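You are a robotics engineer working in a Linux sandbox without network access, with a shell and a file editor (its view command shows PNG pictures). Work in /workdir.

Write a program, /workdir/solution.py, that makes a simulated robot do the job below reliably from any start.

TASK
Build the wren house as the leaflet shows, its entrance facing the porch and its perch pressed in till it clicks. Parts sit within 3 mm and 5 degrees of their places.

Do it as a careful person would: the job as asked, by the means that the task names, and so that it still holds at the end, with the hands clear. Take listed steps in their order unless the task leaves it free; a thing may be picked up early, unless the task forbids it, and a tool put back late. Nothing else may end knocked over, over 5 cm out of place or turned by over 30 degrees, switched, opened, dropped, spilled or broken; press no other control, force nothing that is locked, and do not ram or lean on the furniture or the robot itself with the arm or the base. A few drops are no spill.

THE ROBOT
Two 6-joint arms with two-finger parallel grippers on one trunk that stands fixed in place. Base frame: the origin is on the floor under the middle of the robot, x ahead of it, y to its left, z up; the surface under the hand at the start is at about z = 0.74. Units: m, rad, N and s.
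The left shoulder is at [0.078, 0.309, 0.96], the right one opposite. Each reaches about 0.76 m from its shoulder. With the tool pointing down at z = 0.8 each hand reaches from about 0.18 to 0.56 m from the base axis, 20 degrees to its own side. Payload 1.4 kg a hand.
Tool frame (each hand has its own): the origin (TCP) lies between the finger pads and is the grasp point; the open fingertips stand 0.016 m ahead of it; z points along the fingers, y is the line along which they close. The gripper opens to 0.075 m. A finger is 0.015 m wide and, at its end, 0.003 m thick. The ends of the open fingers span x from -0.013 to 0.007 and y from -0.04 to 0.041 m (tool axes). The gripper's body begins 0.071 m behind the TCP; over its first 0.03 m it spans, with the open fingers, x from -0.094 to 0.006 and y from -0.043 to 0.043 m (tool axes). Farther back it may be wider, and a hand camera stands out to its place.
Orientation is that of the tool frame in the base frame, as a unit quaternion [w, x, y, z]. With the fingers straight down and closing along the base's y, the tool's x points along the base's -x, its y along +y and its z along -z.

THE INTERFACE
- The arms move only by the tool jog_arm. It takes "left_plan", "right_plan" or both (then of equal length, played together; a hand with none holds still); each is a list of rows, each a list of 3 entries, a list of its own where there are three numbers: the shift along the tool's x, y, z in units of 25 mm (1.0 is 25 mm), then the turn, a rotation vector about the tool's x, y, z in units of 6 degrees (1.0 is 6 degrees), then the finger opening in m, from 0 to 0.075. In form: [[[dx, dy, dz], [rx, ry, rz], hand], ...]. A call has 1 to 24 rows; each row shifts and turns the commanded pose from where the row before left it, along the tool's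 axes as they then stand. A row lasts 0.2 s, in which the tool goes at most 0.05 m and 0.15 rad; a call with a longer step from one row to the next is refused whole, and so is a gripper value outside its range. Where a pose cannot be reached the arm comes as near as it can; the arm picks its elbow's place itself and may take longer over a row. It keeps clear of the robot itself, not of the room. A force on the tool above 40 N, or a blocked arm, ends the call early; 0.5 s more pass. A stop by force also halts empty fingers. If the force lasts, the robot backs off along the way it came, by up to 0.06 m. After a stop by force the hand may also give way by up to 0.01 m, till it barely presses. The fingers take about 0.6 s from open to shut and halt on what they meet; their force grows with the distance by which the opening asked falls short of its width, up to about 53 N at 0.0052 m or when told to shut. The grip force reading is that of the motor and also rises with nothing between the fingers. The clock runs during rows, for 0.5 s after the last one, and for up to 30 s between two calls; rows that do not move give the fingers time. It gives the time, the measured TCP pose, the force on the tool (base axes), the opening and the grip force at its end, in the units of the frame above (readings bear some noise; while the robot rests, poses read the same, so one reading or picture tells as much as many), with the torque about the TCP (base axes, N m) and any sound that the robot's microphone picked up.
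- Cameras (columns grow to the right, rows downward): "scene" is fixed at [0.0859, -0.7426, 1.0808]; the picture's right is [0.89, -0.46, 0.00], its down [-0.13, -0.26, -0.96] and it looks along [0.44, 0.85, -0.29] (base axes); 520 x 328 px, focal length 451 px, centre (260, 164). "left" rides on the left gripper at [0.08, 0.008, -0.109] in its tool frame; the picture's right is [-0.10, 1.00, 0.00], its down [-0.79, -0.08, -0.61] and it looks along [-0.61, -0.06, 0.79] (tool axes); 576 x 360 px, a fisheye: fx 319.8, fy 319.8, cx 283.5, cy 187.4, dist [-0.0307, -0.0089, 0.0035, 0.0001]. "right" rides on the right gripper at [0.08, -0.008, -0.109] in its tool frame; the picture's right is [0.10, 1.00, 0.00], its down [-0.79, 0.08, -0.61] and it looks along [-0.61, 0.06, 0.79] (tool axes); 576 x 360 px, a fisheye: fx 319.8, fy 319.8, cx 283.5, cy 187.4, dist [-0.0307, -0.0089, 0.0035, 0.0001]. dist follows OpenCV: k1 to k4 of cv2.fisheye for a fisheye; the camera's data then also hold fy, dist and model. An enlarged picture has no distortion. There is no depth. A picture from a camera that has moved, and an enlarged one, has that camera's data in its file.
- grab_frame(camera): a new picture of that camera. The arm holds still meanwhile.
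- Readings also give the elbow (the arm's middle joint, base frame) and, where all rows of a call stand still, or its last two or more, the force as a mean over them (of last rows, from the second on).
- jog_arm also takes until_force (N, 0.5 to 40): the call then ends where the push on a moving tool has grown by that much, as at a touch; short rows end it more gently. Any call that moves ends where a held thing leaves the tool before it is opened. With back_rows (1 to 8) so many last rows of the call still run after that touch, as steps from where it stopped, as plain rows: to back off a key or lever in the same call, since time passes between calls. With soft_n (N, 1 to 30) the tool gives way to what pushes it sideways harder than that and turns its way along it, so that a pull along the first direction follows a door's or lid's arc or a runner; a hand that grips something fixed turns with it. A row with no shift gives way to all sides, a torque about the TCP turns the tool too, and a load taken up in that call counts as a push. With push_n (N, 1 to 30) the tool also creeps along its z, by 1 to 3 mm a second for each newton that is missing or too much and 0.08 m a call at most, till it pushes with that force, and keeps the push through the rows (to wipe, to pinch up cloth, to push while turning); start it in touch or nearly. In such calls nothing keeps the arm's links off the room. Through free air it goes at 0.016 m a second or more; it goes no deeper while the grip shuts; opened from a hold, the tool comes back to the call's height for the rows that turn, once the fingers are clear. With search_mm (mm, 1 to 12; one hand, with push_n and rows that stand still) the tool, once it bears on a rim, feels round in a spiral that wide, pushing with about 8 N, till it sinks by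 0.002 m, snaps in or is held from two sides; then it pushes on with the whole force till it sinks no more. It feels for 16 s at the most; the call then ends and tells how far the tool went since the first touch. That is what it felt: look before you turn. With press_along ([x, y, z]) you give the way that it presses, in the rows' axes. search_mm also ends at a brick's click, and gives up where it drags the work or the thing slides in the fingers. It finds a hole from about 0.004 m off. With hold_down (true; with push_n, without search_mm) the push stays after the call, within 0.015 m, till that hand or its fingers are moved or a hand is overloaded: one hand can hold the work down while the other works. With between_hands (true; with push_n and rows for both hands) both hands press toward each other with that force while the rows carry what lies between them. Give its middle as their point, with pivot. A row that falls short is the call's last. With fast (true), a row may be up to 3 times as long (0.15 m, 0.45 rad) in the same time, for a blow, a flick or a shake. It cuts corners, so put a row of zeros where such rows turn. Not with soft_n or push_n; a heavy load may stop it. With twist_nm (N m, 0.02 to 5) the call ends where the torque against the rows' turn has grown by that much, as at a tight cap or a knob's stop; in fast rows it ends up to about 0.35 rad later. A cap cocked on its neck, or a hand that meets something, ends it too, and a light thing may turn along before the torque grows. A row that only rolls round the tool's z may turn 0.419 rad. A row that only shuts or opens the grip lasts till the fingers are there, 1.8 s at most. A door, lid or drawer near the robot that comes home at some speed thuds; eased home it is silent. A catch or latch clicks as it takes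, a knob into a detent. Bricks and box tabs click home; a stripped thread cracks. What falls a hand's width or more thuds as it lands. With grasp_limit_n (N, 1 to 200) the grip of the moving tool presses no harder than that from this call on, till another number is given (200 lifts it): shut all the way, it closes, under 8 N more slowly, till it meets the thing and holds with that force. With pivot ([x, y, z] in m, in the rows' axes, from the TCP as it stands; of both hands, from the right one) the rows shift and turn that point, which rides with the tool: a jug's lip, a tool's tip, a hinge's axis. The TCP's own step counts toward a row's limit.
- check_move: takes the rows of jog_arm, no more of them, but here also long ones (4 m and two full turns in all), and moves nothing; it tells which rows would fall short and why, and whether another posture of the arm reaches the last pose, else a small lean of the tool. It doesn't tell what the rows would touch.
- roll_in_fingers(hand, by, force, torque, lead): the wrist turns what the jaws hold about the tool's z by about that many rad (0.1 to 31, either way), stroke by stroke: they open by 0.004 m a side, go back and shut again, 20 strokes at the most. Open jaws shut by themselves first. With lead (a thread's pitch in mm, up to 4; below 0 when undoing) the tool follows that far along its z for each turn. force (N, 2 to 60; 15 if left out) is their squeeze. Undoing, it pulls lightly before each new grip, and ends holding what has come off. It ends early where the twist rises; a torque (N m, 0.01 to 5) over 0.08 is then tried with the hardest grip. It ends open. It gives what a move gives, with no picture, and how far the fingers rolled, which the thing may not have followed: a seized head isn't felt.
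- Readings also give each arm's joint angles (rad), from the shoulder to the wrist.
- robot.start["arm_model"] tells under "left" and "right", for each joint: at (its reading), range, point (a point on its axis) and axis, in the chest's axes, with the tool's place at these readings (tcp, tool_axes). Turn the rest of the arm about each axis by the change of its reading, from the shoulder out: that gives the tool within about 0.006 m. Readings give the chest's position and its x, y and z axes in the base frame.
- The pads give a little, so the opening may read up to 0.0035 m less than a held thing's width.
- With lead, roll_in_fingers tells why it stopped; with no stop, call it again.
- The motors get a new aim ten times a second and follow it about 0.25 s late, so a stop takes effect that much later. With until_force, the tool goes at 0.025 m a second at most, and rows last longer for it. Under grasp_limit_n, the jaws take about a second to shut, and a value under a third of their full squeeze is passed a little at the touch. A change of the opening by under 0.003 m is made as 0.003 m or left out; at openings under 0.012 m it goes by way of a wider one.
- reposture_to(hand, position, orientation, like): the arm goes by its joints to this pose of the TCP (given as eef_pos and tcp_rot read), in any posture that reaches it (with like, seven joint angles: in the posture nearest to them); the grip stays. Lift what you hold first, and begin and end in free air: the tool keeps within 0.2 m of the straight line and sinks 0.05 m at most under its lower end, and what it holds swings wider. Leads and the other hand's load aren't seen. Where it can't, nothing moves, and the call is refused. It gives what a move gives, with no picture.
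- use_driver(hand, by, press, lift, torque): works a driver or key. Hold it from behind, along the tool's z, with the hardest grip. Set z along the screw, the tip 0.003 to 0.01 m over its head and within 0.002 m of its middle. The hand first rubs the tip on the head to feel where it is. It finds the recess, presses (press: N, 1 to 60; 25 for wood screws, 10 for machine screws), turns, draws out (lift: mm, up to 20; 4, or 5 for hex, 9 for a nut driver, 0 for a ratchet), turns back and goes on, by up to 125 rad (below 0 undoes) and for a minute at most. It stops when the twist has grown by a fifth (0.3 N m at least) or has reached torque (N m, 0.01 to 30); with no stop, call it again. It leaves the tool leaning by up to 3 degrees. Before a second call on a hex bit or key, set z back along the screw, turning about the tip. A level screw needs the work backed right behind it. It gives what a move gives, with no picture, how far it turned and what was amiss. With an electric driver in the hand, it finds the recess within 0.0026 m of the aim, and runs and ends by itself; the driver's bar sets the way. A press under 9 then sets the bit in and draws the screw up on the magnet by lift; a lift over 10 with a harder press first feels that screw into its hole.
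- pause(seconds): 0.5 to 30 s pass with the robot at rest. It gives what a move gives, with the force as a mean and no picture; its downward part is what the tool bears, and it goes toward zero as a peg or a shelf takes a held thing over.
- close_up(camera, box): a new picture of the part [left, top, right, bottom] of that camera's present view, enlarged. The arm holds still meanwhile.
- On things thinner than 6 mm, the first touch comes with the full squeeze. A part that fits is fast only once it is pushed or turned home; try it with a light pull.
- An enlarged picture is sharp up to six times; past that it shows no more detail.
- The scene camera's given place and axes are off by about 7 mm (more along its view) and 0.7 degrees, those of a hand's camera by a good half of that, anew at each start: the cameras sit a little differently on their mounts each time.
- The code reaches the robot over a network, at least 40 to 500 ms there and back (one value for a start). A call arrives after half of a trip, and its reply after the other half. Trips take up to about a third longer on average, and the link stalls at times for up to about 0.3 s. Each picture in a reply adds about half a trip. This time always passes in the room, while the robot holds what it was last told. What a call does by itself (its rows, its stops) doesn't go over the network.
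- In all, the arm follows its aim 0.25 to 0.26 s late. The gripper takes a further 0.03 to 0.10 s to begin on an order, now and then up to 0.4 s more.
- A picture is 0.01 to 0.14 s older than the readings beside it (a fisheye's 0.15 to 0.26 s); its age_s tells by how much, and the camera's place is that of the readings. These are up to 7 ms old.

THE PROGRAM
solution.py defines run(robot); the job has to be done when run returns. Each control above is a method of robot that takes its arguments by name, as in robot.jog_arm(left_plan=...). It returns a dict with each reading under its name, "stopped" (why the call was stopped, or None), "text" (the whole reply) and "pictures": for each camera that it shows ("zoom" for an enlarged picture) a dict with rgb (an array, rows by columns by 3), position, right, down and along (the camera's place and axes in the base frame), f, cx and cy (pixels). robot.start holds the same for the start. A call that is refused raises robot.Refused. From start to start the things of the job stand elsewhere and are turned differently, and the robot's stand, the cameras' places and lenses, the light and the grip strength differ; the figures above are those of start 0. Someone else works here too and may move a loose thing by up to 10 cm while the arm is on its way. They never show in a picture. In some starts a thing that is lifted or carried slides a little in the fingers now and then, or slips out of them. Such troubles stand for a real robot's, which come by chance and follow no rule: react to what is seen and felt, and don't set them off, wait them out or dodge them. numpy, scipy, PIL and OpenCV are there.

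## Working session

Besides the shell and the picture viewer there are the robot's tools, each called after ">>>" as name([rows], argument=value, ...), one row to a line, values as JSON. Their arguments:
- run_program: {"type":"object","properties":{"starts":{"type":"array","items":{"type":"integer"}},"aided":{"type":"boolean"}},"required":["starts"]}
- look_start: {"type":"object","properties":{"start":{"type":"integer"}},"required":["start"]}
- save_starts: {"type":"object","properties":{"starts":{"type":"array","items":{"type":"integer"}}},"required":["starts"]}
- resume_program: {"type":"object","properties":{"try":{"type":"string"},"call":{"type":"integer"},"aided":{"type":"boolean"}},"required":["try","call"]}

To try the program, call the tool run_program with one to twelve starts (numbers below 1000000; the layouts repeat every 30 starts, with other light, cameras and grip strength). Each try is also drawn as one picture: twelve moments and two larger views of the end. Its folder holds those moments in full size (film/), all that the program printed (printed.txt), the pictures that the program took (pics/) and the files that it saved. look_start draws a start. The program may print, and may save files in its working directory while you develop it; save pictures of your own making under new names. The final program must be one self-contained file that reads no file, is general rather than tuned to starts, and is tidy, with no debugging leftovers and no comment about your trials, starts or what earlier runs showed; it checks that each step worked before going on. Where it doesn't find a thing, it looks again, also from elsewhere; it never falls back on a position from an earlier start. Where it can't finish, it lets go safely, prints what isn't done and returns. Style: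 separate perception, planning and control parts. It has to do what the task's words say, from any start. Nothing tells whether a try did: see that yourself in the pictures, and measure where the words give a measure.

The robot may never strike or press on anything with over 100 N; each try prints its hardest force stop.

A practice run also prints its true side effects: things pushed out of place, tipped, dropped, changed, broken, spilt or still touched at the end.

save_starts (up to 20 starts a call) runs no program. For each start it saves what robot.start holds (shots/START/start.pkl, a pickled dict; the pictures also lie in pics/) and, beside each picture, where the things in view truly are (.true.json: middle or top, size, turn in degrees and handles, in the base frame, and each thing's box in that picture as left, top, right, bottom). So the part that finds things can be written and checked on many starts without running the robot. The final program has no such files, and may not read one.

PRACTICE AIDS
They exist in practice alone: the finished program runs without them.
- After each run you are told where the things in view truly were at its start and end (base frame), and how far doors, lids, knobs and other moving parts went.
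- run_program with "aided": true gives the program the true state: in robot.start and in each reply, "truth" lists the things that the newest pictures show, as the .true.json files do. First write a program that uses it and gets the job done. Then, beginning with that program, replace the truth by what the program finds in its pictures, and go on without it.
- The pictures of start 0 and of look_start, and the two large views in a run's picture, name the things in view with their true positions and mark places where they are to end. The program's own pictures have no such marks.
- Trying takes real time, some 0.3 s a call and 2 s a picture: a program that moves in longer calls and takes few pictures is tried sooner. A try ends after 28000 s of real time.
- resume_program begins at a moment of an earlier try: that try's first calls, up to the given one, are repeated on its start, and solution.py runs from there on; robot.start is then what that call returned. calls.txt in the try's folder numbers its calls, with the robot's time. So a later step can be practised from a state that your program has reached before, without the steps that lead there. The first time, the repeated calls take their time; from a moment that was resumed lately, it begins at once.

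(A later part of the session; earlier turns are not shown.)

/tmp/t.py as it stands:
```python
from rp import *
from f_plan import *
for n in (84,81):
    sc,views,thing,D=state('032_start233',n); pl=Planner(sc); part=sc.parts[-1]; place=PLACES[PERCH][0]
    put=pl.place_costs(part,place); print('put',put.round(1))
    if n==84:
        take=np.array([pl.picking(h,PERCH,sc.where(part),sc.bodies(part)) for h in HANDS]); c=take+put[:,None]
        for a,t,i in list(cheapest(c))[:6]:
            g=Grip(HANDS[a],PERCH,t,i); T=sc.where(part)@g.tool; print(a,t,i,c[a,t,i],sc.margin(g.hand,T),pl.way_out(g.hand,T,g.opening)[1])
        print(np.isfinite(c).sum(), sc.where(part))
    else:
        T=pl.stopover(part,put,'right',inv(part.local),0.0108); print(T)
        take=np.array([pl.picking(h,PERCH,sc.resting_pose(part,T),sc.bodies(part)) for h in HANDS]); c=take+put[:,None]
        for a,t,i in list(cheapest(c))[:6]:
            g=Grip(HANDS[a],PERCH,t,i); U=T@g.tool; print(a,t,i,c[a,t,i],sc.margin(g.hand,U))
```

```bash
cd /workdir/src; cat d_scene.py
```

```text
from c_vision import *
from e_reach import *

# ======================================================================================================================
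# Perception: where the things and the hands truly are
# ======================================================================================================================


SLIPS = [shift(z=11 + slid) @ turn("y", turned) @ shift(z=-11) for slid in (0, 8) for turned in (-10, 10, -24, 24)]


class Thing:
    """A thing of the job. local is its pose in the frame of what it is on: None, another thing, or a hand's name.

    A missing thing is no longer at that pose, or has not been found yet; a fallen one may lie in any way.
    """

    def __init__(self, shape, on=None, local=None):
        self.shape, self.on, self.local, self.rows = shape, on, local, None
        self.missing, self.fallen = local is None, False

    @property
    def held(self):
        return self.on in HANDS


class Scene:
    """One Kalman filter for the errors of both arms' readings and for the poses of the things.

    An arm's error has five parts: joint offsets, sag under the arm's weight, a small wander that is forgotten as
    the arm moves on, a shift of its base, and a twist of its tool.
    """

    OFFSET, SAG, WANDER, BASE, TOOL = slice(0, 6), slice(6, 12), slice(12, 18), slice(18, 21), slice(21, 27)
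    USUAL_SAG = np.radians([0, 0.1, 0.15, 1.0, 1.0, 0])
    ARM_DOUBT = np.r_[np.radians([1.5, 1.5, 1.5, 2.5, 2.5, 2.5]), np.radians([0, 0.15, 0.2, 0.6, 0.6, 0]),
                      np.radians([0.06, 0.06, 0.08, 0.15, 0.15, 0.15]), np.array([2, 2, 4]) * MM,
                      np.array([1.5, 1.5, 1.5]) * MM, np.radians([0.4, 0.4, 0.4])]
    SIGHT_DOUBT = doubt(0.15, 0.08)
    SURPRISE = 40.0

    def __init__(self, arms, mounts, lenses):
        self.arms, self.mounts, self.lenses = arms, dict(mounts), lenses
        self.house, self.rack, self.tray, self.leaflet = (Thing(shape) for shape in (FLOOR, RACK, TRAY, LEAFLET))
        self.parts = [Thing(shape, self.rack, slot) for shape, slot in RACK_SLOTS]
        self.parts += [Thing(shape) for shape in (PANEL, PANEL, BEAM, PERCH)]
        self.things = [self.house, self.rack, self.tray, self.leaflet] + self.parts
        self.things += [Thing(BLOCK, self.tray, BLOCK_SPOT), Thing(BORDER, self.tray, SAME)]
        size = len(self.ARM_DOUBT)
        self.arm_rows = {hand: np.arange(size) + k * size for k, hand in enumerate(HANDS)}
        for k, thing in enumerate(self.things):
            thing.rows = np.arange(6) + 2 * size + 6 * k
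        self.covariance = np.diag(np.r_[self.ARM_DOUBT, self.ARM_DOUBT, np.ones(6 * len(self.things))] ** 2)
        self.errors = {hand: np.zeros(size) for hand in HANDS}
        for errors in self.errors.values():
            errors[self.SAG] = self.USUAL_SAG
        self.q, self.gap = {}, {}

    # ---- the arms

    def bias(self, hand, q):
        e = self.errors[hand]
        return e[self.OFFSET] + e[self.WANDER] + e[self.SAG] * self.arms[hand].sag(q)

    def tool(self, hand, q=None):
        """The true pose of a tool when its joints read q."""
        q, e = self.q[hand] if q is None else q, self.errors[hand]
        return pose(None, e[self.BASE]) @ self.arms[hand].forward(q + self.bias(hand, q)) @ twist(e[self.TOOL])

    def posture(self, hand, tools):
        e = self.errors[hand]
        return self.arms[hand].inverse(pose(None, -e[self.BASE]) @ tools @ inv(twist(e[self.TOOL])))

    def angles(self, hand, tools):
        """The readings at which a tool truly has these poses."""
        true = self.posture(hand, tools)[0]
        return true - self.bias(hand, true - self.bias(hand, true))

    def margin(self, hand, tools):
        """About how many degrees these poses of a tool leave to the ends of its arm's joints."""
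        arm, (true, bend) = self.arms[hand], self.posture(hand, tools)
        read = true - self.bias(hand, Kinematics.WORKING)
        return np.degrees(np.min([arm.margin(read), arm.margin(true) + 0.03, bend], axis=0))

    def arm_moved(self, hand, q):
        if hand in self.q:
            kept = np.exp(-np.linalg.norm(q - self.q[hand]) / 0.4)
            rows = self.arm_rows[hand][self.WANDER]
            self.errors[hand][self.WANDER] *= kept
            self.covariance[rows] *= kept
            self.covariance[:, rows] *= kept
            self.covariance[rows, rows] += (1 - kept ** 2) * self.ARM_DOUBT[self.WANDER] ** 2
        self.q[hand] = q

    def _tool_slopes(self, hand):
        """How the twist of a tool changes with each of its arm's errors."""
        q, arm = self.q[hand], self.arms[hand]
        true = q + self.bias(hand, q)
        T = arm.forward(true)
        joints = np.array([twist_of(D) for D in inv(T) @ arm.forward(true + 1e-6 * np.eye(6))]).T / 1e-6
        return np.c_[joints, joints * arm.sag(q), joints, np.r_[T[:3, :3].T, np.zeros((3, 3))], np.eye(6)]

    def place_views(self, views):
        for view in views:
            view.tool = self.tool(view.hand, view.q)
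            view.camera = view.tool @ self.mounts[view.hand]

    def find_fingers(self, view):
        """Measures how a camera sits on its hand from a picture of the open fingers; tells whether that worked."""
        group, given = [(view.fingers, SAME)], inv(self.mounts[view.hand])
        view.camera, view.tool = SAME, None
        fit = Fit([view], group, align_by_colour(view, group, given, 5.5), doubt(8, 0.4), reach=24, prior=given)
        if fit.share > 0.75:
            self.mounts[view.hand] = inv(fit.pose)
        return fit.share > 0.75

    # ---- the things

    def where(self, thing):
        if thing.on is None or thing.local is None:
            return thing.local
        frame = self.tool(thing.on) if thing.held else self.where(thing.on)
        return None if frame is None else frame @ thing.local

    def load(self, hand):
        return next((thing for thing in self.things if thing.on == hand), None)

    def root(self, thing):
        return thing.on if isinstance(thing.on, Thing) else thing

    def group(self, thing):
        return [(thing.shape, SAME)] + [(other.shape, other.local) for other in self.things if other.on is thing]

    def bodies(self, *but):
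        """(shape, pose) of all things whose place is known, but for these and what is on them."""
        found = [(thing.shape, self.where(thing)) for thing in self.things
                 if not any(other is thing or other is thing.on for other in but if other is not None)]
        return [(shape, T) for shape, T in found if T is not None]

    def put(self, thing, on, T, covariance):
        """Gives a thing a new pose T in the base frame and forgets how it was tied to other estimates."""
        thing.on, thing.local, thing.missing = on, SAME, False
        thing.local = inv(self.where(thing)) @ T
        self.covariance[thing.rows] = 0
        self.covariance[:, thing.rows] = 0
        self.covariance[np.ix_(thing.rows, thing.rows)] = covariance

    def attach(self, part, place):
        part.on, part.local = self.house, place

    def lose(self, thing):
        if thing.local is not None:
            self.put(thing, None, self.where(thing), doubt(50, 30))
        thing.missing = True

    def drop(self, thing):
        """A thing has fallen out of a hand; till it is found it is taken to lie straight below."""
        T = self.where(thing)
        fall = apply(T, thing.shape.skin)[:, 2].min() - self.support(T[:3, 3]) * MM
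        self.put(thing, None, pose(None, (0, 0, -max(fall, 0))) @ T, doubt(50, 30))
        thing.missing = thing.fallen = True

    def grasped(self, thing, grip):
        """The pose that a thing takes in a tool's frame as the fingers shut on it, from about the entry of that grip."""
        off = twist_of(inv(self.tool(grip.hand)) @ self.where(thing) @ grip.entry) * [1, 0, 1, 0, 1, 0]
        return twist(off) @ inv(grip.tool)

    def hold(self, thing, hand, local):
        self.put(thing, hand, self.tool(hand) @ local, np.zeros((6, 6)))
        self.loosen_load(hand, 1.2, 0.7)

    def loosen_house(self, mm):
        """Allows for the house's having been pushed by about so many mm."""
        self.covariance[np.ix_(self.house.rows, self.house.rows)] += doubt((mm, mm, 0), (0, 0, mm / 2))

    def loosen_load(self, hand, mm, across=0.1):
        """Allows for a load's having slid and turned between the pads by about so many mm, and a little across them."""
        load = self.load(hand)
        C = carry_over(load.local)
        self.covariance[np.ix_(load.rows, load.rows)] += C @ doubt((mm, across, mm), (across, 1.7 * mm, across)) @ C.T

    def _sight_slopes(self, hand, thing):
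        """How a thing's twist, as a hand's camera sees it, changes with each number in the filter."""
        H = np.zeros((6, len(self.covariance)))
        H[:, thing.rows] = np.eye(6)
        T = self.where(thing)
        for arm, sign in ((hand, -1), (thing.on, 1)):
            if arm in HANDS:
                H[:, self.arm_rows[arm]] += sign * carry_over(inv(self.tool(arm)) @ T) @ self._tool_slopes(arm)
        return H

    def sight_doubt(self, hand, thing):
        H = self._sight_slopes(hand, thing)
        return H @ self.covariance @ H.T + self.SIGHT_DOUBT

    def _weigh(self, hand, thing, fit):
        """The twist from a thing's expected pose to its likeliest one after a fit, and how surprising that is."""
        stiffness = np.linalg.inv(self.sight_doubt(hand, thing))
        seen = twist_of(inv(self.where(thing)) @ fit.pose)
        x = np.linalg.solve(stiffness + fit.information, fit.information @ seen + fit.pull)
        return x, x @ stiffness @ x + (x - seen) @ fit.information @ (x - seen) - 2 * fit.pull @ (x - seen)

    def _update(self, hand, thing, fit):
        H, stiffness = self._sight_slopes(hand, thing), np.linalg.inv(self.sight_doubt(hand, thing))
        gain = self.covariance @ H.T @ stiffness
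        change = gain @ self._weigh(hand, thing, fit)[0]
        self.covariance -= gain @ (np.linalg.inv(stiffness) - np.linalg.inv(stiffness + fit.information)) @ gain.T
        self.covariance = (self.covariance + self.covariance.T) / 2
        for arm in HANDS:
            self.errors[arm] += change[self.arm_rows[arm]]
        for other in self.things:
            if other.local is not None and self.root(other) is other:
                other.local = other.local @ twist(change[other.rows])

    def _accept(self, hand, thing, fit):
        """Takes a fit into the filter: as the thing where it was, else as lying elsewhere, else as at any angle."""
        if not thing.missing and self._weigh(hand, thing, fit)[1] < self.SURPRISE:
            return self._update(hand, thing, fit)
        T = None if thing.held else self.resting_pose(thing, fit.pose)
        if T is not None:
            self.put(thing, None, T, level_doubt(T, (30, 30, 0.3), (0.15, 0.15, 15)))
        if T is None or self._weigh(hand, thing, fit)[1] > self.SURPRISE:
            self.put(thing, thing.on, fit.pose, doubt(10, 6))
        self._update(hand, thing, fit)

    def support(self, point):
        """The height in mm of what lies under a point: the house's floor, the tray, the rack or the bench."""
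        for thing in (self.house, self.tray, self.rack):
            if thing.local is not None and not thing.held:
                local = apply(inv(thing.local), np.r_[point[:2], thing.local[2, 3]])
                tops = [c[:, 2].max() for c in thing.shape.corners if ((local > c.min(0)) & (local < c.max(0)))[:2].all()]
                if tops:
                    return BENCH + (RESTS[thing.shape][0][2, 3] + max(tops)) / MM
        return TRAY_TOP if self.tray.local is None else BENCH

    def free_places(self, shape):
        taken = [part.local[:3, 3] for part in self.parts if part.on is self.house and part.shape is shape]
        return [place for place in PLACES[shape] if not any(np.allclose(place[:3, 3], spot) for spot in taken)]

    def sockets(self, thing):
        """The poses in which a part could sit in the rack, in its block or in the house."""
        if thing not in self.parts:
            return []
        filled = [part.local for part in self.parts if part.on is self.rack]
        sockets = [(self.house, place) for place in self.free_places(thing.shape)]
        sockets += [(self.rack, slot) for shape, slot in RACK_SLOTS if shape is thing.shape and not any(slot is T for T in filled)]
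        sockets += [(self.tray, BLOCK_SPOT @ IN_BLOCK)] * (thing.shape is PERCH)
        return [self.where(base) @ T for base, T in sockets if not base.missing]

    def resting_pose(self, thing, T):
        """The pose near T in which a thing would sit in a socket or lie squarely on what is under it, if there is one."""
        for socket in self.sockets(thing):
            if max(apart(socket, T)) < 5:
                return socket
        for rest in RESTS[thing.shape]:
            up = T[:3, :3] @ rest[2, :3]
            if thing.shape is PERCH:
                up = np.cross(T[:3, 0], np.cross((0, 0, 1), T[:3, 0]))
            if up[2] > np.cos(np.radians(10)):
                height = self.support(apply(T, thing.shape.middle)) if thing in self.parts else BENCH
                return pose(rot(np.cross(up, [0, 0, 1])) @ T[:3, :3], np.r_[T[:2, 3], rest[2, 3] + height * MM])
        return None

    def _fit(self, views, thing, guess, covariance):
        lever = thing.shape.radius * np.sqrt(np.trace(covariance[3:, 3:]))
        pixels = np.sqrt(np.trace(covariance[:3, :3]) + lever ** 2) * views[0].f[0] / np.linalg.norm(
            apply(guess, thing.shape.middle) - views[0].camera[:3, 3])
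        return Fit(views, self.group(thing), guess, covariance, self.blinds(views[0].hand, thing), np.clip(2 * pixels, 7, 24))

    def blinds(self, hand, thing):
        """The bodies that may hide a thing from a hand's camera, but for that hand itself."""
        other = OTHER[hand]
        tool, (_, joints, axes) = self.tool(other), self.arms[other].links(self.q[other] + self.bias(other, self.q[other]))
        return self.bodies(thing) + [(hand_shape(round(self.gap[other], 3)), tool), (WRIST, tool), (FOREARM, pose(axes[1], joints[2]))]

    def promise(self, hand, tool, part):
        """The information on a part's pose against the house that a hand's camera would give from a tool pose."""
        lens = self.lenses[hand]
        lens.tool, lens.camera, lens.fingers = tool, tool @ self.mounts[hand], hand_shape(round(self.gap[hand], 3))
        of_part, of_house = (np.linalg.inv(Outline(lens, self.group(thing), self.where(thing), self.blinds(hand, thing)).promise()
                                           + np.linalg.inv(doubt(20, 20))) for thing in (part, self.house))
        C = carry_over(inv(self.where(self.house)) @ self.where(part))
        return np.linalg.inv(of_part + C @ of_house @ C.T + self.SIGHT_DOUBT)

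    def _begin(self, views):
        self.arm_moved(views[0].hand, views[0].q)
        self.place_views(views)

    def _best_twin(self, views, thing, fit, lead):
        """A fit, or that of one of its twin poses if it has more detail by that lead."""
        twins = [self._fit(views, thing, T, level_doubt(T, 4, (2, 2, 3))) for T in twin_poses(thing, fit.pose)]
        return max([fit] + twins, key=lambda other: other.detail + lead * (other is fit))

    def sight(self, views, thing, lead=None):
        """Measures a thing near where it is expected, in views from one camera pose. Gives the fit, or None.

        With a lead its twin poses are tried too. A held board that is seen edge-on would fit in many poses, so such a
        view may only refine the expected one.
        """
        thing = self.root(thing)
        if thing.missing:
            return None
        self._begin(views)
        hand, expected = views[0].hand, self.where(thing)
        slack = doubt(1.5, 1) if thing.held else level_doubt(expected, (2, 2, 0.3), (0.2, 0.2, 1.5))
        covariance = self.sight_doubt(hand, thing) + slack
        eye = unit(apply(inv(expected), views[0].camera[:3, 3]) - thing.shape.middle)
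        edge_on = thing.held and thing.shape in BOARDS and abs(eye[1]) < 0.15
        fit = self._fit(views, thing, expected, covariance)
        if fit.share < 0.75 and not edge_on:
            guesses = [align_by_colour(views[0], self.group(thing), expected, 12, self.blinds(hand, thing))]
            guesses += [self.tool(thing.on) @ slip @ thing.local for slip in SLIPS if thing.held and fit.share < 0.6]
            other = best_fit(self._fit(views, thing, guess, covariance + doubt(3, 3)) for guess in guesses)
            fit = best_fit([fit, other]) if other.share > fit.share + 0.1 else fit
        if lead is not None:
            fit = self._best_twin(views, thing, fit, lead)
        vague = np.trace(covariance[:3, :3]) > (6 * MM) ** 2 and not thing.held
        oddness = 1 if vague else np.clip(self._weigh(hand, thing, fit)[1] / 15 - 1, 0, 1)
        if fit.share < 0.45 + oddness * (0.15 if fit.count > 150 else 0.3) or fit.count < 25 + 20 * oddness:
            return None
        if edge_on and (oddness > 0 or apart(expected, fit.pose)[0] > 6):
            return None
        self._accept(hand, thing, fit)
        return fit

    def lookalikes(self, thing):
        """The bodies that could be taken for a thing by their colour; the leaflet shows all of the colours."""
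        colours = ("wood", "orange") if thing.shape is PERCH else (self.anchor(thing)[0].main_colour,)
        return [(shape, T) for shape, T in self.bodies(thing) if shape.main_colour in colours or shape is LEAFLET]

    def anchor(self, thing):
        """The (shape, pose) in a thing's group by which it is searched for."""
        return self.group(thing)[-1 if thing is self.rack else 0]

    def _lying(self, view, thing, rests, tilt):
        """The best good fit of a thing anywhere in a view, lying in one of these ways or tilted by about so many
        degrees from it; or None."""
        group, known, (anchor, S) = self.group(thing), self.lookalikes(thing), self.anchor(thing)
        if thing.fallen and anchor not in (WALL, PERCH):
            known = [body for body in known if body[0] is not LEAFLET]
        step, rated, masked = anchor.radius / 10, [], view.covered(known)
        for rest in rests:
            rest = shift(z=BENCH if thing in (self.house, self.rack) else TRAY_TOP - 3) @ rest
            middle = apply(rest @ S, anchor.middle)
            spots = coloured_spots(view, anchor.main_colour, middle[2], step, masked)
            if anchor is PERCH:
                spots = spots[cdist(spots, [near.local[:2, 3] for near in (thing, self.tray) if near.local is not None]).min(1) < 0.25]
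            if len(spots) > 12:
                headings = np.arange(0, 180 if thing.shape in (FLOOR, PANEL, BEAM) and abs(rest[2, 2]) > 0.99 else 360, 12)
                rated += rate_poses([view], group, pose(None, -middle * [1, 1, 0]) @ rest, spots, headings, step,
                                    [body for body in known if body[0] is not BORDER])
        fits = [self._fit([view], thing, T, level_doubt(T, (1.5 * step / MM, 1.5 * step / MM, 4 + tilt), (tilt, tilt, 8)))
                for T in likeliest(rated, step, min((6 if anchor is PERCH else 3) * len(rests), 14))]
        fit = best_fit(fit for fit in fits if view.filling(anchor, fit.pose @ S, masked) > 0.35)
        if fit is None or fit.share < 0.4:
            return None
        fit = self._best_twin([view], thing, fit, 0)
        contour = (~Outline(view, group, fit.pose, whole=True).crease).sum()
        if fit.share < 0.65 or fit.count < 0.45 * contour:
            return None
        return self._ring_side(view, thing, fit) if thing.shape is ENTRANCE else fit

    def _ring_side(self, view, gable, fit):
        """Of a fit of the entrance gable and its half turn, the one with the brass ring on the right face; None if the
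        view does not show that."""
        eye = unit(apply(inv(fit.pose), view.camera[:3, 3]) - RING)
        ring = apply(fit.pose, RING + spin(1, np.arange(24) * np.pi / 12) @ np.array([17.5, 6 * np.sign(eye[1]), 0]) * MM)
        ring = ring[view.shows(ring, self.blinds(view.hand, gable))]
        if abs(eye[1]) < 0.3 or len(ring) < 8:
            return None
        bare = sample(view.likeness("red"), view.project(apply(inv(view.camera), ring))[None]).mean() > 0.4
        return fit if bare == (eye[1] > 0) else self._fit([view], gable, fit.pose @ HALF_TURN[1], doubt(2, 1.5))

    def _seated(self, view, thing, socket):
        """The fit of a part in one of its sockets, if that is a good one; else None.

        The perch is hard to tell from its block, but the block shows a dark hole without it.
        """
        fit = self._fit([view], thing, socket, doubt(2, 1.5))
        if thing.shape is not PERCH or socket[2, 0] > -0.9:
            return fit if fit.share > 0.75 and fit.count > 40 else None
        top = apply(socket, np.mgrid[0:1, -12:13:3, -12:13:3].reshape(3, -1).T * MM)
        light = sample(view.rgb, view.project(apply(inv(view.camera), top))[None])[0].max(1)
        return fit if view.shows(top, self.bodies(thing)).all() and light.min() > 0.4 * np.median(light) and fit.share > 0.5 else None

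    def search(self, views, thing, sockets=()):
        """Looks for a thing in each of the views: in these sockets, then all over. Gives the best fit, or None."""
        self.place_views(views)
        ways = [(RESTS[thing.shape], 2), (leanings(thing.shape), 12)] if thing.fallen else [(RESTS[thing.shape][:1], 2)]
        fit = (best_fit(self._seated(view, thing, socket) for view in views for socket in sockets)
               or best_fit(self._lying(view, thing, *way) for view in views for way in ways))
        if fit is not None:
            self._begin([fit.outlines[0].view])
            self._accept(fit.outlines[0].view.hand, thing, fit)
        return fit

    def search_wide(self, views, thing, middle, spread, headings, step):
        """Looks for the tray or the leaflet round a spot, in views from several poses, none of which may show all of it."""
        self.place_views(views)
        spots = middle + np.mgrid[-spread:spread:step, -spread:spread:step].reshape(2, -1).T
        rated = rate_poses(views, [(thing.shape, SAME)], shift(z=BENCH) @ RESTS[thing.shape][0], spots,
                           range(*headings, 6), step, self.bodies(thing))
        fits = [Fit(views, self.group(thing), G, level_doubt(G, (15, 15, 1), (0.3, 0.3, 5)), self.bodies(thing), reach=24)
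                for T in likeliest(rated, step, 3) for G in [T] + twin_poses(thing, T)]
        fit = max(fits, key=lambda f: f.count, default=None)
        if fit is None or fit.share < 0.3 or fit.count < 30:
            return None
        self.put(thing, None, fit.pose, level_doubt(fit.pose, (3, 3, 0.5), (0.2, 0.2, 1)))
        return fit

    def take_stock(self, views):
        """Finds all the things in views from several poses: first those that show how the arms err."""
        present, roof = dict(self.q), [part for part in self.parts if part.shape in (PANEL, BEAM)]
        left, right = ([view for view in views if view.hand == hand] for hand in HANDS)

        def measure(thing, first):
            fit = self.search(first, thing) if thing.missing else None
            for view in first + [view for view in views if view not in first]:
                if fit is None or view is not fit.outlines[0].view:
                    self.sight([view], thing)

        measure(self.house, right + left)
        measure(self.rack, left)
        for part in roof:
            measure(part, right)
        spots = [part.local[:2, 3] for part in roof if not part.missing]
        if spots and self.tray.missing:
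            self.search_wide(right, self.tray, np.mean(spots, axis=0), 0.12, (0, 180), 0.012)
        if self.leaflet.missing:
            self.search_wide(views, self.leaflet, np.array([0.66, 0.05]), 0.26, (-120, -59), 0.02)
        if not self.tray.missing:
            measure(self.tray, right)
            perch = self.parts[-1]
            if perch.missing:
                self.search(right, perch, self.sockets(perch)[-1:])
        for hand, q in present.items():
            self.arm_moved(hand, q)


def best_fit(fits):
    return max((fit for fit in fits if fit is not None), key=lambda fit: fit.merit, default=None)


def level_doubt(T, mm, degrees):
    """doubt, with the figures given along the base's axes, for a thing at T."""
    turned = np.kron(np.eye(2), T[:3, :3].T)
    return turned @ doubt(mm, degrees) @ turned.T


def twin_poses(thing, T):
    """The poses in which a thing looks much, but not quite, as at T. Only one that has fallen can be upside down."""
    shape = thing.shape
    if shape is WALL:
        middle, turns = shift(z=45), [turn("y", a) for a in (90, 180, 270)]
    elif shape is PANEL:
        middle, turns = shift(z=4), [turn(axis, 180) for axis in ("zxy" if thing.fallen else "z")]
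    else:
        angles = {FLOOR: (90, 180, 270), PERCH: (180,), TRAY: (180,)}.get(shape, ()) * int(abs(T[2, 0]) < 0.9)
        middle, turns = pose(None, shape.middle), [turn("z", a) for a in angles]
    return [T @ middle @ R @ inv(middle) for R in turns]
```

```bash
cd /workdir/src; cat g_control.py; cat ../dev/hooks.py; cat ../dev/t.py; cat ../dev/resume_part.py; cat ../dev/mkexp.sh; cat ../dev/exp_drag.py
```

```text
from f_plan import *

# ======================================================================================================================
# Control: the arms, the fingers and the cameras
# ======================================================================================================================

OPEN, SHUT = 0.075, 0.0
FINGER_BOX = [118, 60, 458, 330]
FINGERTIPS = np.array([(0, -15, 16), (0, 15, 16)]) * MM


def read_pose(reply, hand):
    w, x, y, z = reply[hand + "_tcp_rot"]
    return pose(Rotation.from_quat([x, y, z, w]).as_matrix(), reply[hand + "_eef_pos"])


class Drive:
    """The lost motion in an arm's joints: friction holds a motor back from its command, and play a link from its
    motor, whose angle is read."""

    FRICTION = np.radians([0.05, 0.17, 0.08, 0.23, 0.3, 0.22])
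    PLAY = np.radians([0.15, 0.04, 0.01, 0.01, 0.04, 0.03])

    def __init__(self, reading):
        self.reading, self.drag, self.slack = reading, np.zeros(6), np.zeros(6)

    @property
    def angles(self):
        return self.reading - self.slack

    def steps(self, path):
        """The steps of the command that take the links along a path of angles."""
        steps, lost = np.diff(np.vstack([self.angles, path]), axis=0), self.drag + self.slack
        for step in steps:
            more = (np.sign(step) * (self.FRICTION + self.PLAY) - lost) * np.minimum(np.abs(step) / np.radians(0.04), 1)
            lost += more
            step += more
        return steps

    def note(self, reading, steps=()):
        """Takes in a reading and the steps that the command has made since the last one."""
        motions = np.zeros((len(steps) + 1, 6))
        for motion, step in zip(motions, steps):
            drag = np.clip(self.drag + step, -self.FRICTION, self.FRICTION)
            motion[:], self.drag = step - (drag - self.drag), drag
        surplus, shares = reading - self.reading - motions.sum(0), np.abs(motions) + 1e-9
        for motion in motions + surplus * shares / shares.sum(0):
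            self.slack = np.clip(self.slack + motion, -self.PLAY, self.PLAY)
        self.reading, self.drag = reading, np.clip(self.drag - surplus / 2, -self.FRICTION, self.FRICTION)


class Control:
    """Talks to the robot and passes its readings on to the scene. The poses that it is given are true ones."""

    def __init__(self, robot):
        self.robot, start = robot, robot.start
        self.mounts = {hand: inv(read_pose(start, hand)) @ camera_of(start["pictures"][hand]) for hand in HANDS}
        lenses = {hand: View(start["pictures"][hand], (0, 0), hand, None, OPEN) for hand in HANDS}
        self.scene = Scene({hand: Kinematics(start, hand) for hand in HANDS}, self.mounts, lenses)
        self.first_pictures = {hand: [start["pictures"][hand]] for hand in HANDS}
        self.casts, self.clicked = {}, False
        self.openings = {hand: float(np.clip(start[hand + "_finger_gap"], SHUT, OPEN)) for hand in HANDS}
        self.drives = {hand: Drive(self.scene.arms[hand].inverse(read_pose(start, hand))[0]) for hand in HANDS}
        self._note(start, {})

    def _note(self, reply, steps):
        self.reply = reply
        self._listen(reply)
        for hand, drive in self.drives.items():
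            drive.note(self.scene.arms[hand].inverse(read_pose(reply, hand))[0], steps.get(hand, ()))
            if reply.get("stopped"):
                drive.drag[:] = 0
            self.scene.arm_moved(hand, drive.angles)
            self.scene.gap[hand] = max(reply[hand + "_finger_gap"], 0.0)

    def _listen(self, reply):
        self.clicked = self.clicked or bool(re.search("heard:.*(snap|click)", reply.get("text", "")))

    def jog(self, commands, **options):
        """One call, which takes the command of each hand named from the first of its joint angles through the others."""
        plans = {}
        for hand, angles in commands.items():
            tools = self.scene.arms[hand].forward(angles)
            twists = np.array([twist_of(step) for step in inv(tools[:-1]) @ tools[1:]]).round(7)
            plans[hand + "_plan"] = [[(x[:3] / 0.025).tolist(), (x[3:] / np.radians(6)).tolist(), self.openings[hand]] for x in twists]
        try:
            reply = self.robot.jog_arm(**plans, **options)
        except self.robot.Refused as refusal:
            raise Setback(f"a move was refused: {refusal}")
        self._note(reply, {} if reply["stopped"] else {hand: np.diff(angles, axis=0) for hand, angles in commands.items()})
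        self._check_loads()
        return not reply["stopped"]

    def _play(self, hand, path, **options):
        """Takes an arm along a path of joint angles, one set for each row; tells whether it ran through."""
        drive = self.drives[hand]
        steps = drive.steps(path)
        return all(self.jog({hand: np.cumsum(np.vstack([drive.reading, steps[first:first + 24]]), axis=0)}, **options)
                   for first in range(0, len(steps), 24))

    def _check_loads(self):
        for hand in HANDS:
            load = self.scene.load(hand)
            if load is not None and self.openings[hand] == SHUT and self.scene.gap[hand] < 0.003:
                self.scene.drop(load)
                raise Setback(f"the {load.shape.name} slipped out of the fingers")

    def follow(self, hand, way):
        """Goes along a route, easing into and out of each of its legs."""
        arm, path = self.scene.arms[hand], []
        longest = np.array([0.03 if self.scene.load(hand) else 0.04, 0.13])
        for a, b in zip(way, way[1:]):
            tools = arm.forward(np.linspace(a, b, 13))
            steps = np.array([twist_of(step) for step in inv(tools[:-1]) @ tools[1:]]).reshape(-1, 2, 3)
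            rows = 12 * (np.linalg.norm(steps, axis=2) / longest).max()
            count = np.arange(1, int(np.ceil(rows)) + 3)
            shares = np.minimum(np.minimum(count, count[::-1]), 3)
            path += list(a + np.cumsum(shares)[:, None] / shares.sum() * (b - a))
        if not self._play(hand, path + path[-1:]):
            raise Setback(f"the {hand} arm was stopped on its way: {self.reply['stopped']}")

    def line(self, hand, tools, step):
        """Joint readings on straight lines through these poses of a tool, at most step apart."""
        now = self.scene.tool(hand)
        poses = []
        for T in tools:
            poses += list(between(now, T, int(max(travel(now, T) / step, apart(now, T)[1] / 6)) + 1))
            now = T
        if self.scene.margin(hand, np.array(poses)).min() < 0.3:
            raise Setback("a straight move is out of reach")
        return self.scene.angles(hand, np.array(poses))

    def move(self, hand, *tools, step=0.012, **options):
        """Goes straight to one pose after another; tells whether nothing stopped it."""
        path = list(self.line(hand, tools, step))
        return self._play(hand, path + path[-1:], **options)

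    def settle(self, hand, tool, miss, tolerance):
        """Goes straight to a pose and corrects till miss() is within the tolerance, or nearly so after some tries,
        or till the hand bears on something."""
        for count in range(10):
            if not self.move(hand, tool) or "out of reach" in self.reply["text"]:
                raise Setback(f"the {hand} hand does not get to where it should")
            if miss() < tolerance * (1 + count ** 2 / 30) or (count and np.linalg.norm(self.reply[hand + "_force"]) > 6):
                break

    def fingers(self, hand, opening):
        opening = float(min(opening, OPEN))
        if opening != self.openings[hand]:
            self.openings[hand] = opening
            self._play(hand, [self.scene.q[hand]])

    def box_round(self, hand, points):
        """The part of a hand's picture that shows these points, or None if that is most of it."""
        lens = self.scene.lenses[hand]
        pixels = lens.project(apply(inv(self.scene.tool(hand) @ self.scene.mounts[hand]), points))
        half = np.maximum((pixels.max(0) - pixels.min(0)).max() / 2 + 30, 90)
        if 2 * half > lens.size[1] - 20:
            return None
        middle = np.clip((pixels.max(0) + pixels.min(0)) / 2, half, lens.size - half)
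        return [int(v) for v in np.r_[middle - half, middle + half]]

    def look(self, hand, box=None):
        """A view from a hand's camera, whole or of that box."""
        reply = self.robot.grab_frame(camera=hand) if box is None else self.robot.close_up(camera=hand, box=box)
        self._listen(reply)
        picture = reply["pictures"][hand if box is None else "zoom"]
        if len(self.first_pictures[hand]) < 4:
            self.first_pictures[hand].append(picture)
            self.casts[hand] = colour_cast(self.first_pictures[hand])
        self.drives[hand].note(self.scene.arms[hand].inverse(camera_of(picture) @ inv(self.mounts[hand]))[0])
        self.scene.arm_moved(hand, self.drives[hand].angles)
        return View(picture, self.casts[hand], hand, self.scene.q[hand], self.scene.gap[hand])


class Squeeze:
    """Hands that push by the softness of their joints, each at a point of its tool's frame and in a direction."""

    def __init__(self, control, pushes):
        self.control, self.scene, self.pushes = control, control.scene, pushes
        self.starts = {hand: self.scene.tool(hand) for hand in pushes}
        self.commands = {hand: self.scene.q[hand] for hand in pushes}

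    def _jog(self, commands):
        self.commands.update({hand: angles[-1] for hand, angles in commands.items()})
        if not self.control.jog(commands):
            self.commands = {hand: self.scene.q[hand] for hand in self.pushes}
            if not self.control.clicked:
                raise Setback(f"a push was stopped: {self.control.reply['stopped']}")

    def ground(self, hand):
        """How far a hand has gone in its direction."""
        point, direction = self.pushes[hand]
        return (apply(self.scene.tool(hand), point) - apply(self.starts[hand], point)) @ direction

    def to(self, newtons):
        """Goes smoothly over to this force. A soft hand strays sideways as it gains ground, so each is led back to the
        line that it began on."""
        commands = {}
        for hand, (point, direction) in self.pushes.items():
            rest = self.scene.angles(hand, pose(None, self.ground(hand) * direction) @ self.starts[hand])
            command = rest + self.scene.arms[hand].give(rest, point, newtons * direction)
            commands[hand] = self.commands[hand] + np.outer([0, 0.25, 0.5, 0.75, 1, 1], command - self.commands[hand])
        self._jog(commands)

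    def stir(self, hand, offsets):
        """Keeps up the force while one hand is led through these offsets, which begin and end with none."""
        angles = self.scene.angles(hand, np.array([pose(None, offset) @ self.scene.tool(hand) for offset in offsets]))
        angles += self.commands[hand] - angles[0]
        for first in range(0, len(angles) - 1, 24):
            self._jog({hand: angles[first:first + 25]})
"""Development hooks: log calls, draw fits."""
import sys,time,pickle,traceback,cv2,numpy as np,os
def wrap(G):
    run0=G['run']; np.set_printoptions(precision=1,suppress=True,linewidth=220)
    def run(robot):
        out=sys.stdout; log=open('log.txt','w',buffering=1); sys.stdout=log; os.makedirs('v',exist_ok=True)
        S={'n':0,'b':None,'calls':0}; MM=1e-3
        def md(x): return np.r_[x[:3]*1e3,np.degrees(x[3:])]
        def nm(a):
            if isinstance(a,G['Thing']): return a.shape.name
            if isinstance(a,G['Shape']): return a.name
            if isinstance(a,str): return a
            if isinstance(a,G['Grip']): return 'grip%s'%md(G['twist_of'](a.tool))
            return ''
        def trace(cls,name):
            f=getattr(cls,name,None)
            if f is None: return
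            def g(self,*a,**k):
                S['b']=self; print('%6.1f #%d %s %s'%(self.control.reply['time'],S['calls'],name.upper(),' '.join(nm(x) for x in a)))
                if name in('fetch','deliver','lay_floor','find') and G.get('STOP_AT') and G['STOP_AT'](name,a): raise KeyboardInterrupt
                return f(self,*a,**k)
            setattr(cls,name,g)
        for n,f in list(vars(G['Builder']).items()):
            if callable(f) and n in('survey','find','take','release','lay_down','regrip','hand_over','nudge','set_aside','lay_floor','fetch','deliver','insert','press','push','check','watch','withdraw','finish'): trace(G['Builder'],n)
        depth=G['Fitting'].depth
        def _depth(self):
            d=depth(self); print('   => depth %.1f of %.0f offsets'%(d,self.guided),(self.offsets()*1e3).ravel()); return d
        G['Fitting'].depth=_depth
        attach=G['Scene'].attach
        def _attach(self,part,place):
            print('   => placed',part.shape.name,min((md(G['twist_of'](G['inv'](self.where(self.house)@place@l)@self.where(part))) for l in G['LIKE_TURNS'][part.shape]),key=lambda x:abs(x).sum())); attach(self,part,place)
        G['Scene'].attach=_attach
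        note=G['Control']._note
        def _note(self,r,steps):
            q0=dict(self.scene.q); note(self,r,steps); S['calls']+=1
            extra=[l for l in r['text'].split('\n') if not l.startswith(('left_','right_','time','chest','left joints','right joints'))]
            for h in G['HANDS']:
                if h in S.get('hands',()):
                    T=self.scene.tool(h); e=md(G['twist_of'](G['inv'](self.scene.tool(h,S['goal'][h]))@T))
                    print('       %s p%s lag%s F%s gap %.1f %s'%(h[0],T[:3,3]*1e3,e,np.array(r.get(h+'_mean force',r[h+'_force'])),self.scene.gap[h]*1e3,S.get('opt') or ''),(r['stopped'] or '')[:70],' / '.join(e for e in extra if not e.startswith('stopped')))
        G['Control']._note=_note
        jog=G['Control'].jog
        def _jog(self,commands,**k):
            S['hands']=list(commands); S['opt']='U' if k else ''
            if len(commands)>1: S['goal']={h:self.scene.q[h] for h in commands}
            return jog(self,commands,**k)
        G['Control'].jog=_jog
        play=G['Control']._play
        def _play(self,hand,path,**k):
            S['goal']={hand:np.array(path[-1])}
            return play(self,hand,path,**k)
        G['Control']._play=_play
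        weigh=G['Scene']._accept
        def _accept(self,hand,thing,fit):
            S['odd']=-1 if thing.missing else self._weigh(hand,thing,fit)[1]; return weigh(self,hand,thing,fit)
        G['Scene']._accept=_accept
        look=G['Control'].look
        def _look(self,hand,box=None):
            v=look(self,hand,box); v.cast=self.casts[hand]; v.gap=self.scene.gap[hand]; S['n']+=1; S['calls']+=1; v.n=S['n']; v.im=np.clip(v.rgb,0,255).astype(np.uint8).copy(); cv2.imwrite('v/%03d.jpg'%v.n,v.im[...,::-1]); return v
        G['Control'].look=_look
        def draw(f):
            for o in f.outlines:
                v=o.view; miss,w,_=o.match(f.pose,0); px=v.project(G['apply'](o.to_camera@f.pose,o.points))
                for p,m,ww,c in zip(px,miss,w,o.crease):
                    ok=abs(m)<1.3 and ww>0.03
                    if ok or not c: cv2.circle(v.im,tuple(np.round(np.clip(p,-9e3,9e3)*16).astype(int).tolist()),12,(0,255,0) if ok else (255,0,255),-1,cv2.LINE_AA,4)
                cv2.imwrite('v/%03d.jpg'%v.n,v.im[...,::-1])
        fit0=G['Scene']._fit
        def _fit(self,*a,**k):
            f=fit0(self,*a,**k); S.setdefault('fits',[]).append(f); return f
        G['Scene']._fit=_fit
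        def seen(name):
            f0=getattr(G['Scene'],name)
            def g(self,views,thing,*a,**k):
                root=self.root(thing); S['fits']=[]; h=views[0].hand; miss=root.missing
                if name=='sight' and miss: return None
                before=None if root.local is None else G['inv'](self.tool(h,views[0].q))@self.where(root)
                if os.path.exists('/workdir/dev/KEEP') and S['n']>10:
                    pickle.dump(dict(name=name,views=[{k:getattr(v,k) for k in('n','hand','q','cast','gap')} for v in views],state=dump(self),thing=self.things.index(thing)),open('v/%03d_%s_%d.pkl'%(views[0].n,name,self.things.index(thing)),'wb'))
                f=f0(self,views,thing,*a,**k); best=f or max(S['fits'],key=lambda f:f.merit,default=None)
                d='' if f is None or before is None else md(G['twist_of'](G['inv'](before)@G['inv'](self.tool(h,views[0].q))@self.where(root)))
                if best is not None and (f or name=='sight'): draw(best)
                if best is not None and (best.count>25 or f): print('         v%03d%s %s %s %s %.2f/%d'%(f.outlines[0].view.n if f else views[0].n,(f.outlines[0].view if f else views[0]).hand[0],name,root.shape.name,'ok' if f else 'FAIL',best.share,best.count),d,'s%.0f'%S.get('odd',0) if f else '')
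                return f
            setattr(G['Scene'],name,g)
        def dump(sc):
            return dict(errors=sc.errors,cov=sc.covariance,q=sc.q,gap=sc.gap,mounts=sc.mounts,things=[(t.on if not isinstance(t.on,G['Thing']) else sc.things.index(t.on),t.local,t.missing) for t in sc.things],fallen=[t.fallen for t in sc.things])
        for n in('sight','search','search_wide'): seen(n)
        ff=G['Scene'].find_fingers
        def find_fingers(self,v):
            m=self.mounts[v.hand]; r=ff(self,v); print('         v%03d fingers'%v.n,r,md(G['twist_of'](G['inv'](m)@self.mounts[v.hand]))); return r
        G['Scene'].find_fingers=find_fingers
        def say(*a,**k):
            print('!!',*a,**k); print(*a,file=out,**k)
        G['print']=say
        def attempt(self,action,*a):
            try: action(*a)
            except G['Setback'] as e: self.setback=e; say(e); return False
            return True
        G['Builder'].attempt=attempt
        if os.path.exists('/workdir/dev/DROP'):
            import json
            conf=json.load(open('/workdir/dev/DROP')); rng=np.random.default_rng(abs(hash(os.path.basename(os.getcwd())))%2**32); done=set(); follow=G['Control'].follow
            def _follow(self,hand,way):
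                load=self.scene.load(hand)
                if load is not None and id(load) not in done and self.scene.load(G['OTHER'][hand]) is None:
                    done.add(id(load))
                    if rng.random()<conf.get(load.shape.name,0):
                        u=rng.uniform(0.15,1)*(len(way)-1); k=int(u); follow(self,hand,np.vstack([way[:k+1],way[k]+(u-k)*(way[k+1]-way[k])]))
                        print('   => DROP',load.shape.name,self.scene.where(load)[:3,3]*1e3); self.fingers(hand,self.scene.gap[hand]+0.012); self._play(hand,[self.scene.q[hand]]*6); self.fingers(hand,0.0)
                follow(self,hand,way)
            G['Control'].follow=_follow
        pickle.dump(robot.start,open('start.pkl','wb'))
        t0=time.process_time()
        try: run0(robot)
        except KeyboardInterrupt: pass
        except Exception: traceback.print_exc(file=log); print(traceback.format_exc()[-300:],file=out)
        if S['b']:
            sc=S['b'].scene; pickle.dump(dump(sc),open('end.pkl','wb'))
            print('errors',{h:np.degrees(sc.errors[h][:12]) for h in sc.errors},'cpu',time.process_time()-t0)
        sys.stdout=out
    return run
from rp import *
import time
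np.set_printoptions(precision=1,suppress=True,linewidth=200)
g=GRIPS[PANEL]; S=np.abs(g.tools-g.entries).max((1,2))>0; print(len(S),S.sum())
def show(run,n):
    sc,views,th,D=load(glob.glob(folder(run)+'/v/%03d_sight_[89].pkl'%(n))[0]); t=time.time()
    f=sc.sight(views,th,0); p=Planner(sc); T=sc.where(th)@g.entries[S]
    part,place,grip=p.errand(th.shape)
    print(run,None if grip is None else (grip.hand,np.array(apart(grip.tool,grip.entry))),'%.0fs'%(time.time()-t))
    for h in HANDS:
        b=np.isfinite(p.rate(h,T,LIFT@T,0.044,sc.bodies(th)))
        print('  ',h,b.sum(),np.array([p.way_out(h,t,0.044)[1]*1e3 for t in T[b]])[:25])
L=(('041_start15',60),('041_start16',68),('041_start19',68),('041_start20',55),('041_start21',67),('041_start22',70))
for run,n in L: show(run,n)


def restored(robot, run, n):
    """Dev: a Builder with the state saved before view n of a run."""
    import glob, pickle
    d = glob.glob('/workdir/runs/' + run + '*')[0]
    D = pickle.load(open(sorted(glob.glob(d + '/v/%03d_*.pkl' % n))[0], 'rb')); st = D['state']
    now, first = robot.start, pickle.load(open(d + '/start.pkl', 'rb'))
    class Proxy:
        start = first
        def __getattr__(self, k): return getattr(robot, k)
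    b = Builder(Proxy()); sc, c = b.scene, b.control
    sc.errors, sc.covariance, sc.q, sc.mounts = st['errors'], st['cov'], st['q'], st['mounts']
    for t, (on, local, missing) in zip(sc.things, st['things']):
        t.on = sc.things[on] if isinstance(on, int) else on; t.local = local; t.missing = missing
    for f in sorted(glob.glob(d + '/v/*.pkl'))[::-1]:
        for v in pickle.load(open(f, 'rb'))['views']: c.casts.setdefault(v['hand'], v['cast'])
        if len(c.casts) == 2: break
    for h in HANDS:
        c.first_pictures[h] = [None] * 4; c.drives[h] = Drive(sc.arms[h].inverse(read_pose(now, h))[0])
        c.openings[h] = SHUT if sc.load(h) or now[h + '_finger_gap'] < 0.002 else min(now[h + '_finger_gap'], OPEN)
    c._note(now, {}); b.surveys, b.sited = 1, True
    return b
#!/bin/bash
# mkexp.sh EXPERIMENT_FILE : solution = sources + resume support + experiment + hooks
cd /workdir/src; python build.py /tmp/plain.py >/dev/null; python build.py /tmp/withdev.py dev >/dev/null
n=$(wc -l < /tmp/plain.py)
( cat /tmp/plain.py ../dev/resume_part.py $1; tail -n +$((n+1)) /tmp/withdev.py ) > ../solution.py


def run(robot):
    b = Builder(robot); scene = b.scene
    b.survey()
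    planned = {}
    drag0 = b.planner.nudge
    def drag(part):
        g, path = drag0(part); planned['from'] = scene.where(part); planned["to"] = path @ scene.where(part); return g, path
    b.planner.nudge = drag
    def trial(part):
        planned.clear()
        b.attempt(b.nudge, part); b.free_hands()
        b.attempt(b.find, part)
        if planned:
            a, e, n = planned['from'], planned['to'], scene.where(part)
            print('DRAG', part.shape.name, 'plan %.0f mm %.0f deg' % apart(a, e), 'left %.0f mm %.0f deg' % apart(n, e), 'missing' if part.missing else '')
    for part in scene.parts[5:7]:
        trial(part)
    wall = scene.parts[0]
    for _ in range(3):
        if not wall.held:
            take = np.array([b.planner.picking(h, WALL, scene.where(wall), scene.bodies(wall)) for h in HANDS])
            arm, turned, index = next(cheapest(take))
            b.attempt(b.take, wall, Grip.listed(HANDS[arm], GRIPS[WALL], index, LIKE_TURNS[WALL][turned]))
    hand = wall.on
    b.withdraw(hand)
    spots = b.planner.open_spots(WALL, RESTS[WALL][0], 0.012, scene.bodies(wall), 0.035, 30)
    spots = spots[spots[:, 2, 3] < 0.747]
    for T in spots[np.argsort(np.linalg.norm(spots[:, :2, 3] - [0.33, 0.2], axis=1))]:
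        tool = pose(None, apply(T, WALL.middle) + [0, 0, 0.105]) @ DOWN @ turn('x', 15)
        if b.go_to_any(hand, [tool]):
            break
    b.control.fingers(hand, OPEN); scene.drop(wall)
    b.free_hands(); b.attempt(b.find, wall)
    print('wall at', scene.where(wall)[:3, 3] * 1e3)
    trial(wall)
    b.finish()
```

```bash
cd /workdir/dev; cat rp.py; python t.py
```

```text
"""Replays saved views and scene states."""
from dbg import *
import json,os
from h_job import *
def folder(run): return glob.glob('/workdir/runs/'+run+'*')[0]
def picture(d,n):
    f=[f for f in sorted(glob.glob(d+'/pics/*.png'),key=lambda f:int(os.path.basename(f).split('_')[0])) if not os.path.basename(f).startswith('000')][n-1]
    p=json.load(open(f[:-4]+'.json')); p['rgb']=cv2.imread(f)[...,::-1].copy(); return p
def restore(d,st):
    start=pickle.load(open(d+'/start.pkl','rb'))
    sc=Scene({h:Kinematics(start,h) for h in HANDS},st['mounts'],{h:View(start['pictures'][h],(0,0),h,None,0.075) for h in HANDS}); sc.errors,sc.covariance,sc.q,sc.gap=st['errors'],st['cov'],st['q'],st['gap']
    for t,(on,local,missing) in zip(sc.things,st['things']): t.on=sc.things[on] if isinstance(on,int) else on; t.local=local; t.missing=missing
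    for t,f in zip(sc.things,st.get('fallen',())): t.fallen=f
    return sc
def load(f):
    d=os.path.dirname(os.path.dirname(f)); D=pickle.load(open(f,'rb')); sc=restore(d,D['state']); start=pickle.load(open(d+'/start.pkl','rb')); views=[]
    for v in D['views']:
        pic=picture(d,v['n']); cast=v.get('cast')
        if cast is None: cast=colour_cast([start['pictures'][v['hand']],pic])
        views.append(View(pic,cast,v['hand'],v['q'],v.get('gap',sc.gap[v['hand']])))
    return sc,views,sc.things[D['thing']],D
def state(run,n,k=None): return load(sorted(glob.glob(folder(run)+'/v/%03d_*%s.pkl'%(n,'' if k is None else '_%d'%k)))[0])
346 228
041_start15 ('right', array([17.3, 24. ])) 1s
   left 3 [-5.1 20.  -0.8]
   right 15 [20.  -0.7 -2.9 -2.9 12.  -5.1 20.  20.  20.  -0.7 -2.9 -2.9 13.8 -5.1 20. ]
041_start16 ('right', array([20.5, 36. ])) 0s
   left 8 [-5.1 12.3 -5.1  4.9 -2.9 -5.1  0.1 -5.1]
   right 17 [-5.1 -3.9 -2.9 -5.1 -5.1 12.3 -5.1 -5.1 20.  -2.9 -5.1 -5.1 10.2 20.  20.  -5.1 20. ]
041_start19 ('right', array([17.3, 24. ])) 1s
   left 0 []
   right 18 [20.  -0.7 -2.9 -5.1 20.  20.  15.9 -0.7 -2.9 -5.1 20.  19.9 -2.9 -5.1 20.  20.  20.  20. ]
041_start20 ('left', array([17.3, 24. ])) 1s
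   left 10 [20.  -2.9 20.  20.  20.  -0.7 -2.9 20.  20.  19.9]
   right 7 [-2.9 -0.7 -2.9 20.  20.  -0.7 20. ]
041_start21 None 0s
   left 0 []
   right 0 []
041_start22 ('right', array([17.3, 24. ])) 0s
   left 33 [ 0.5 -0.7 -0.7 -2.9 -2.9 -5.1 -5.1 18.6  9.4 20.  20.  15.8 -0.7 -0.7 -2.9 -2.9 -5.1 -5.1 -0.8 20.  20.  20.   0.5 -0.7 -0.7]
   right 53 [15.6 -0.7 -2.9 -5.1 20.   8.6 15.8 -0.7 -2.9 -5.1 20.  -0.8 20.  20.  -0.7  9.  20.  20.  -0.8 20.  20.   6.3 -0.7 -2.9 -5.1]
```

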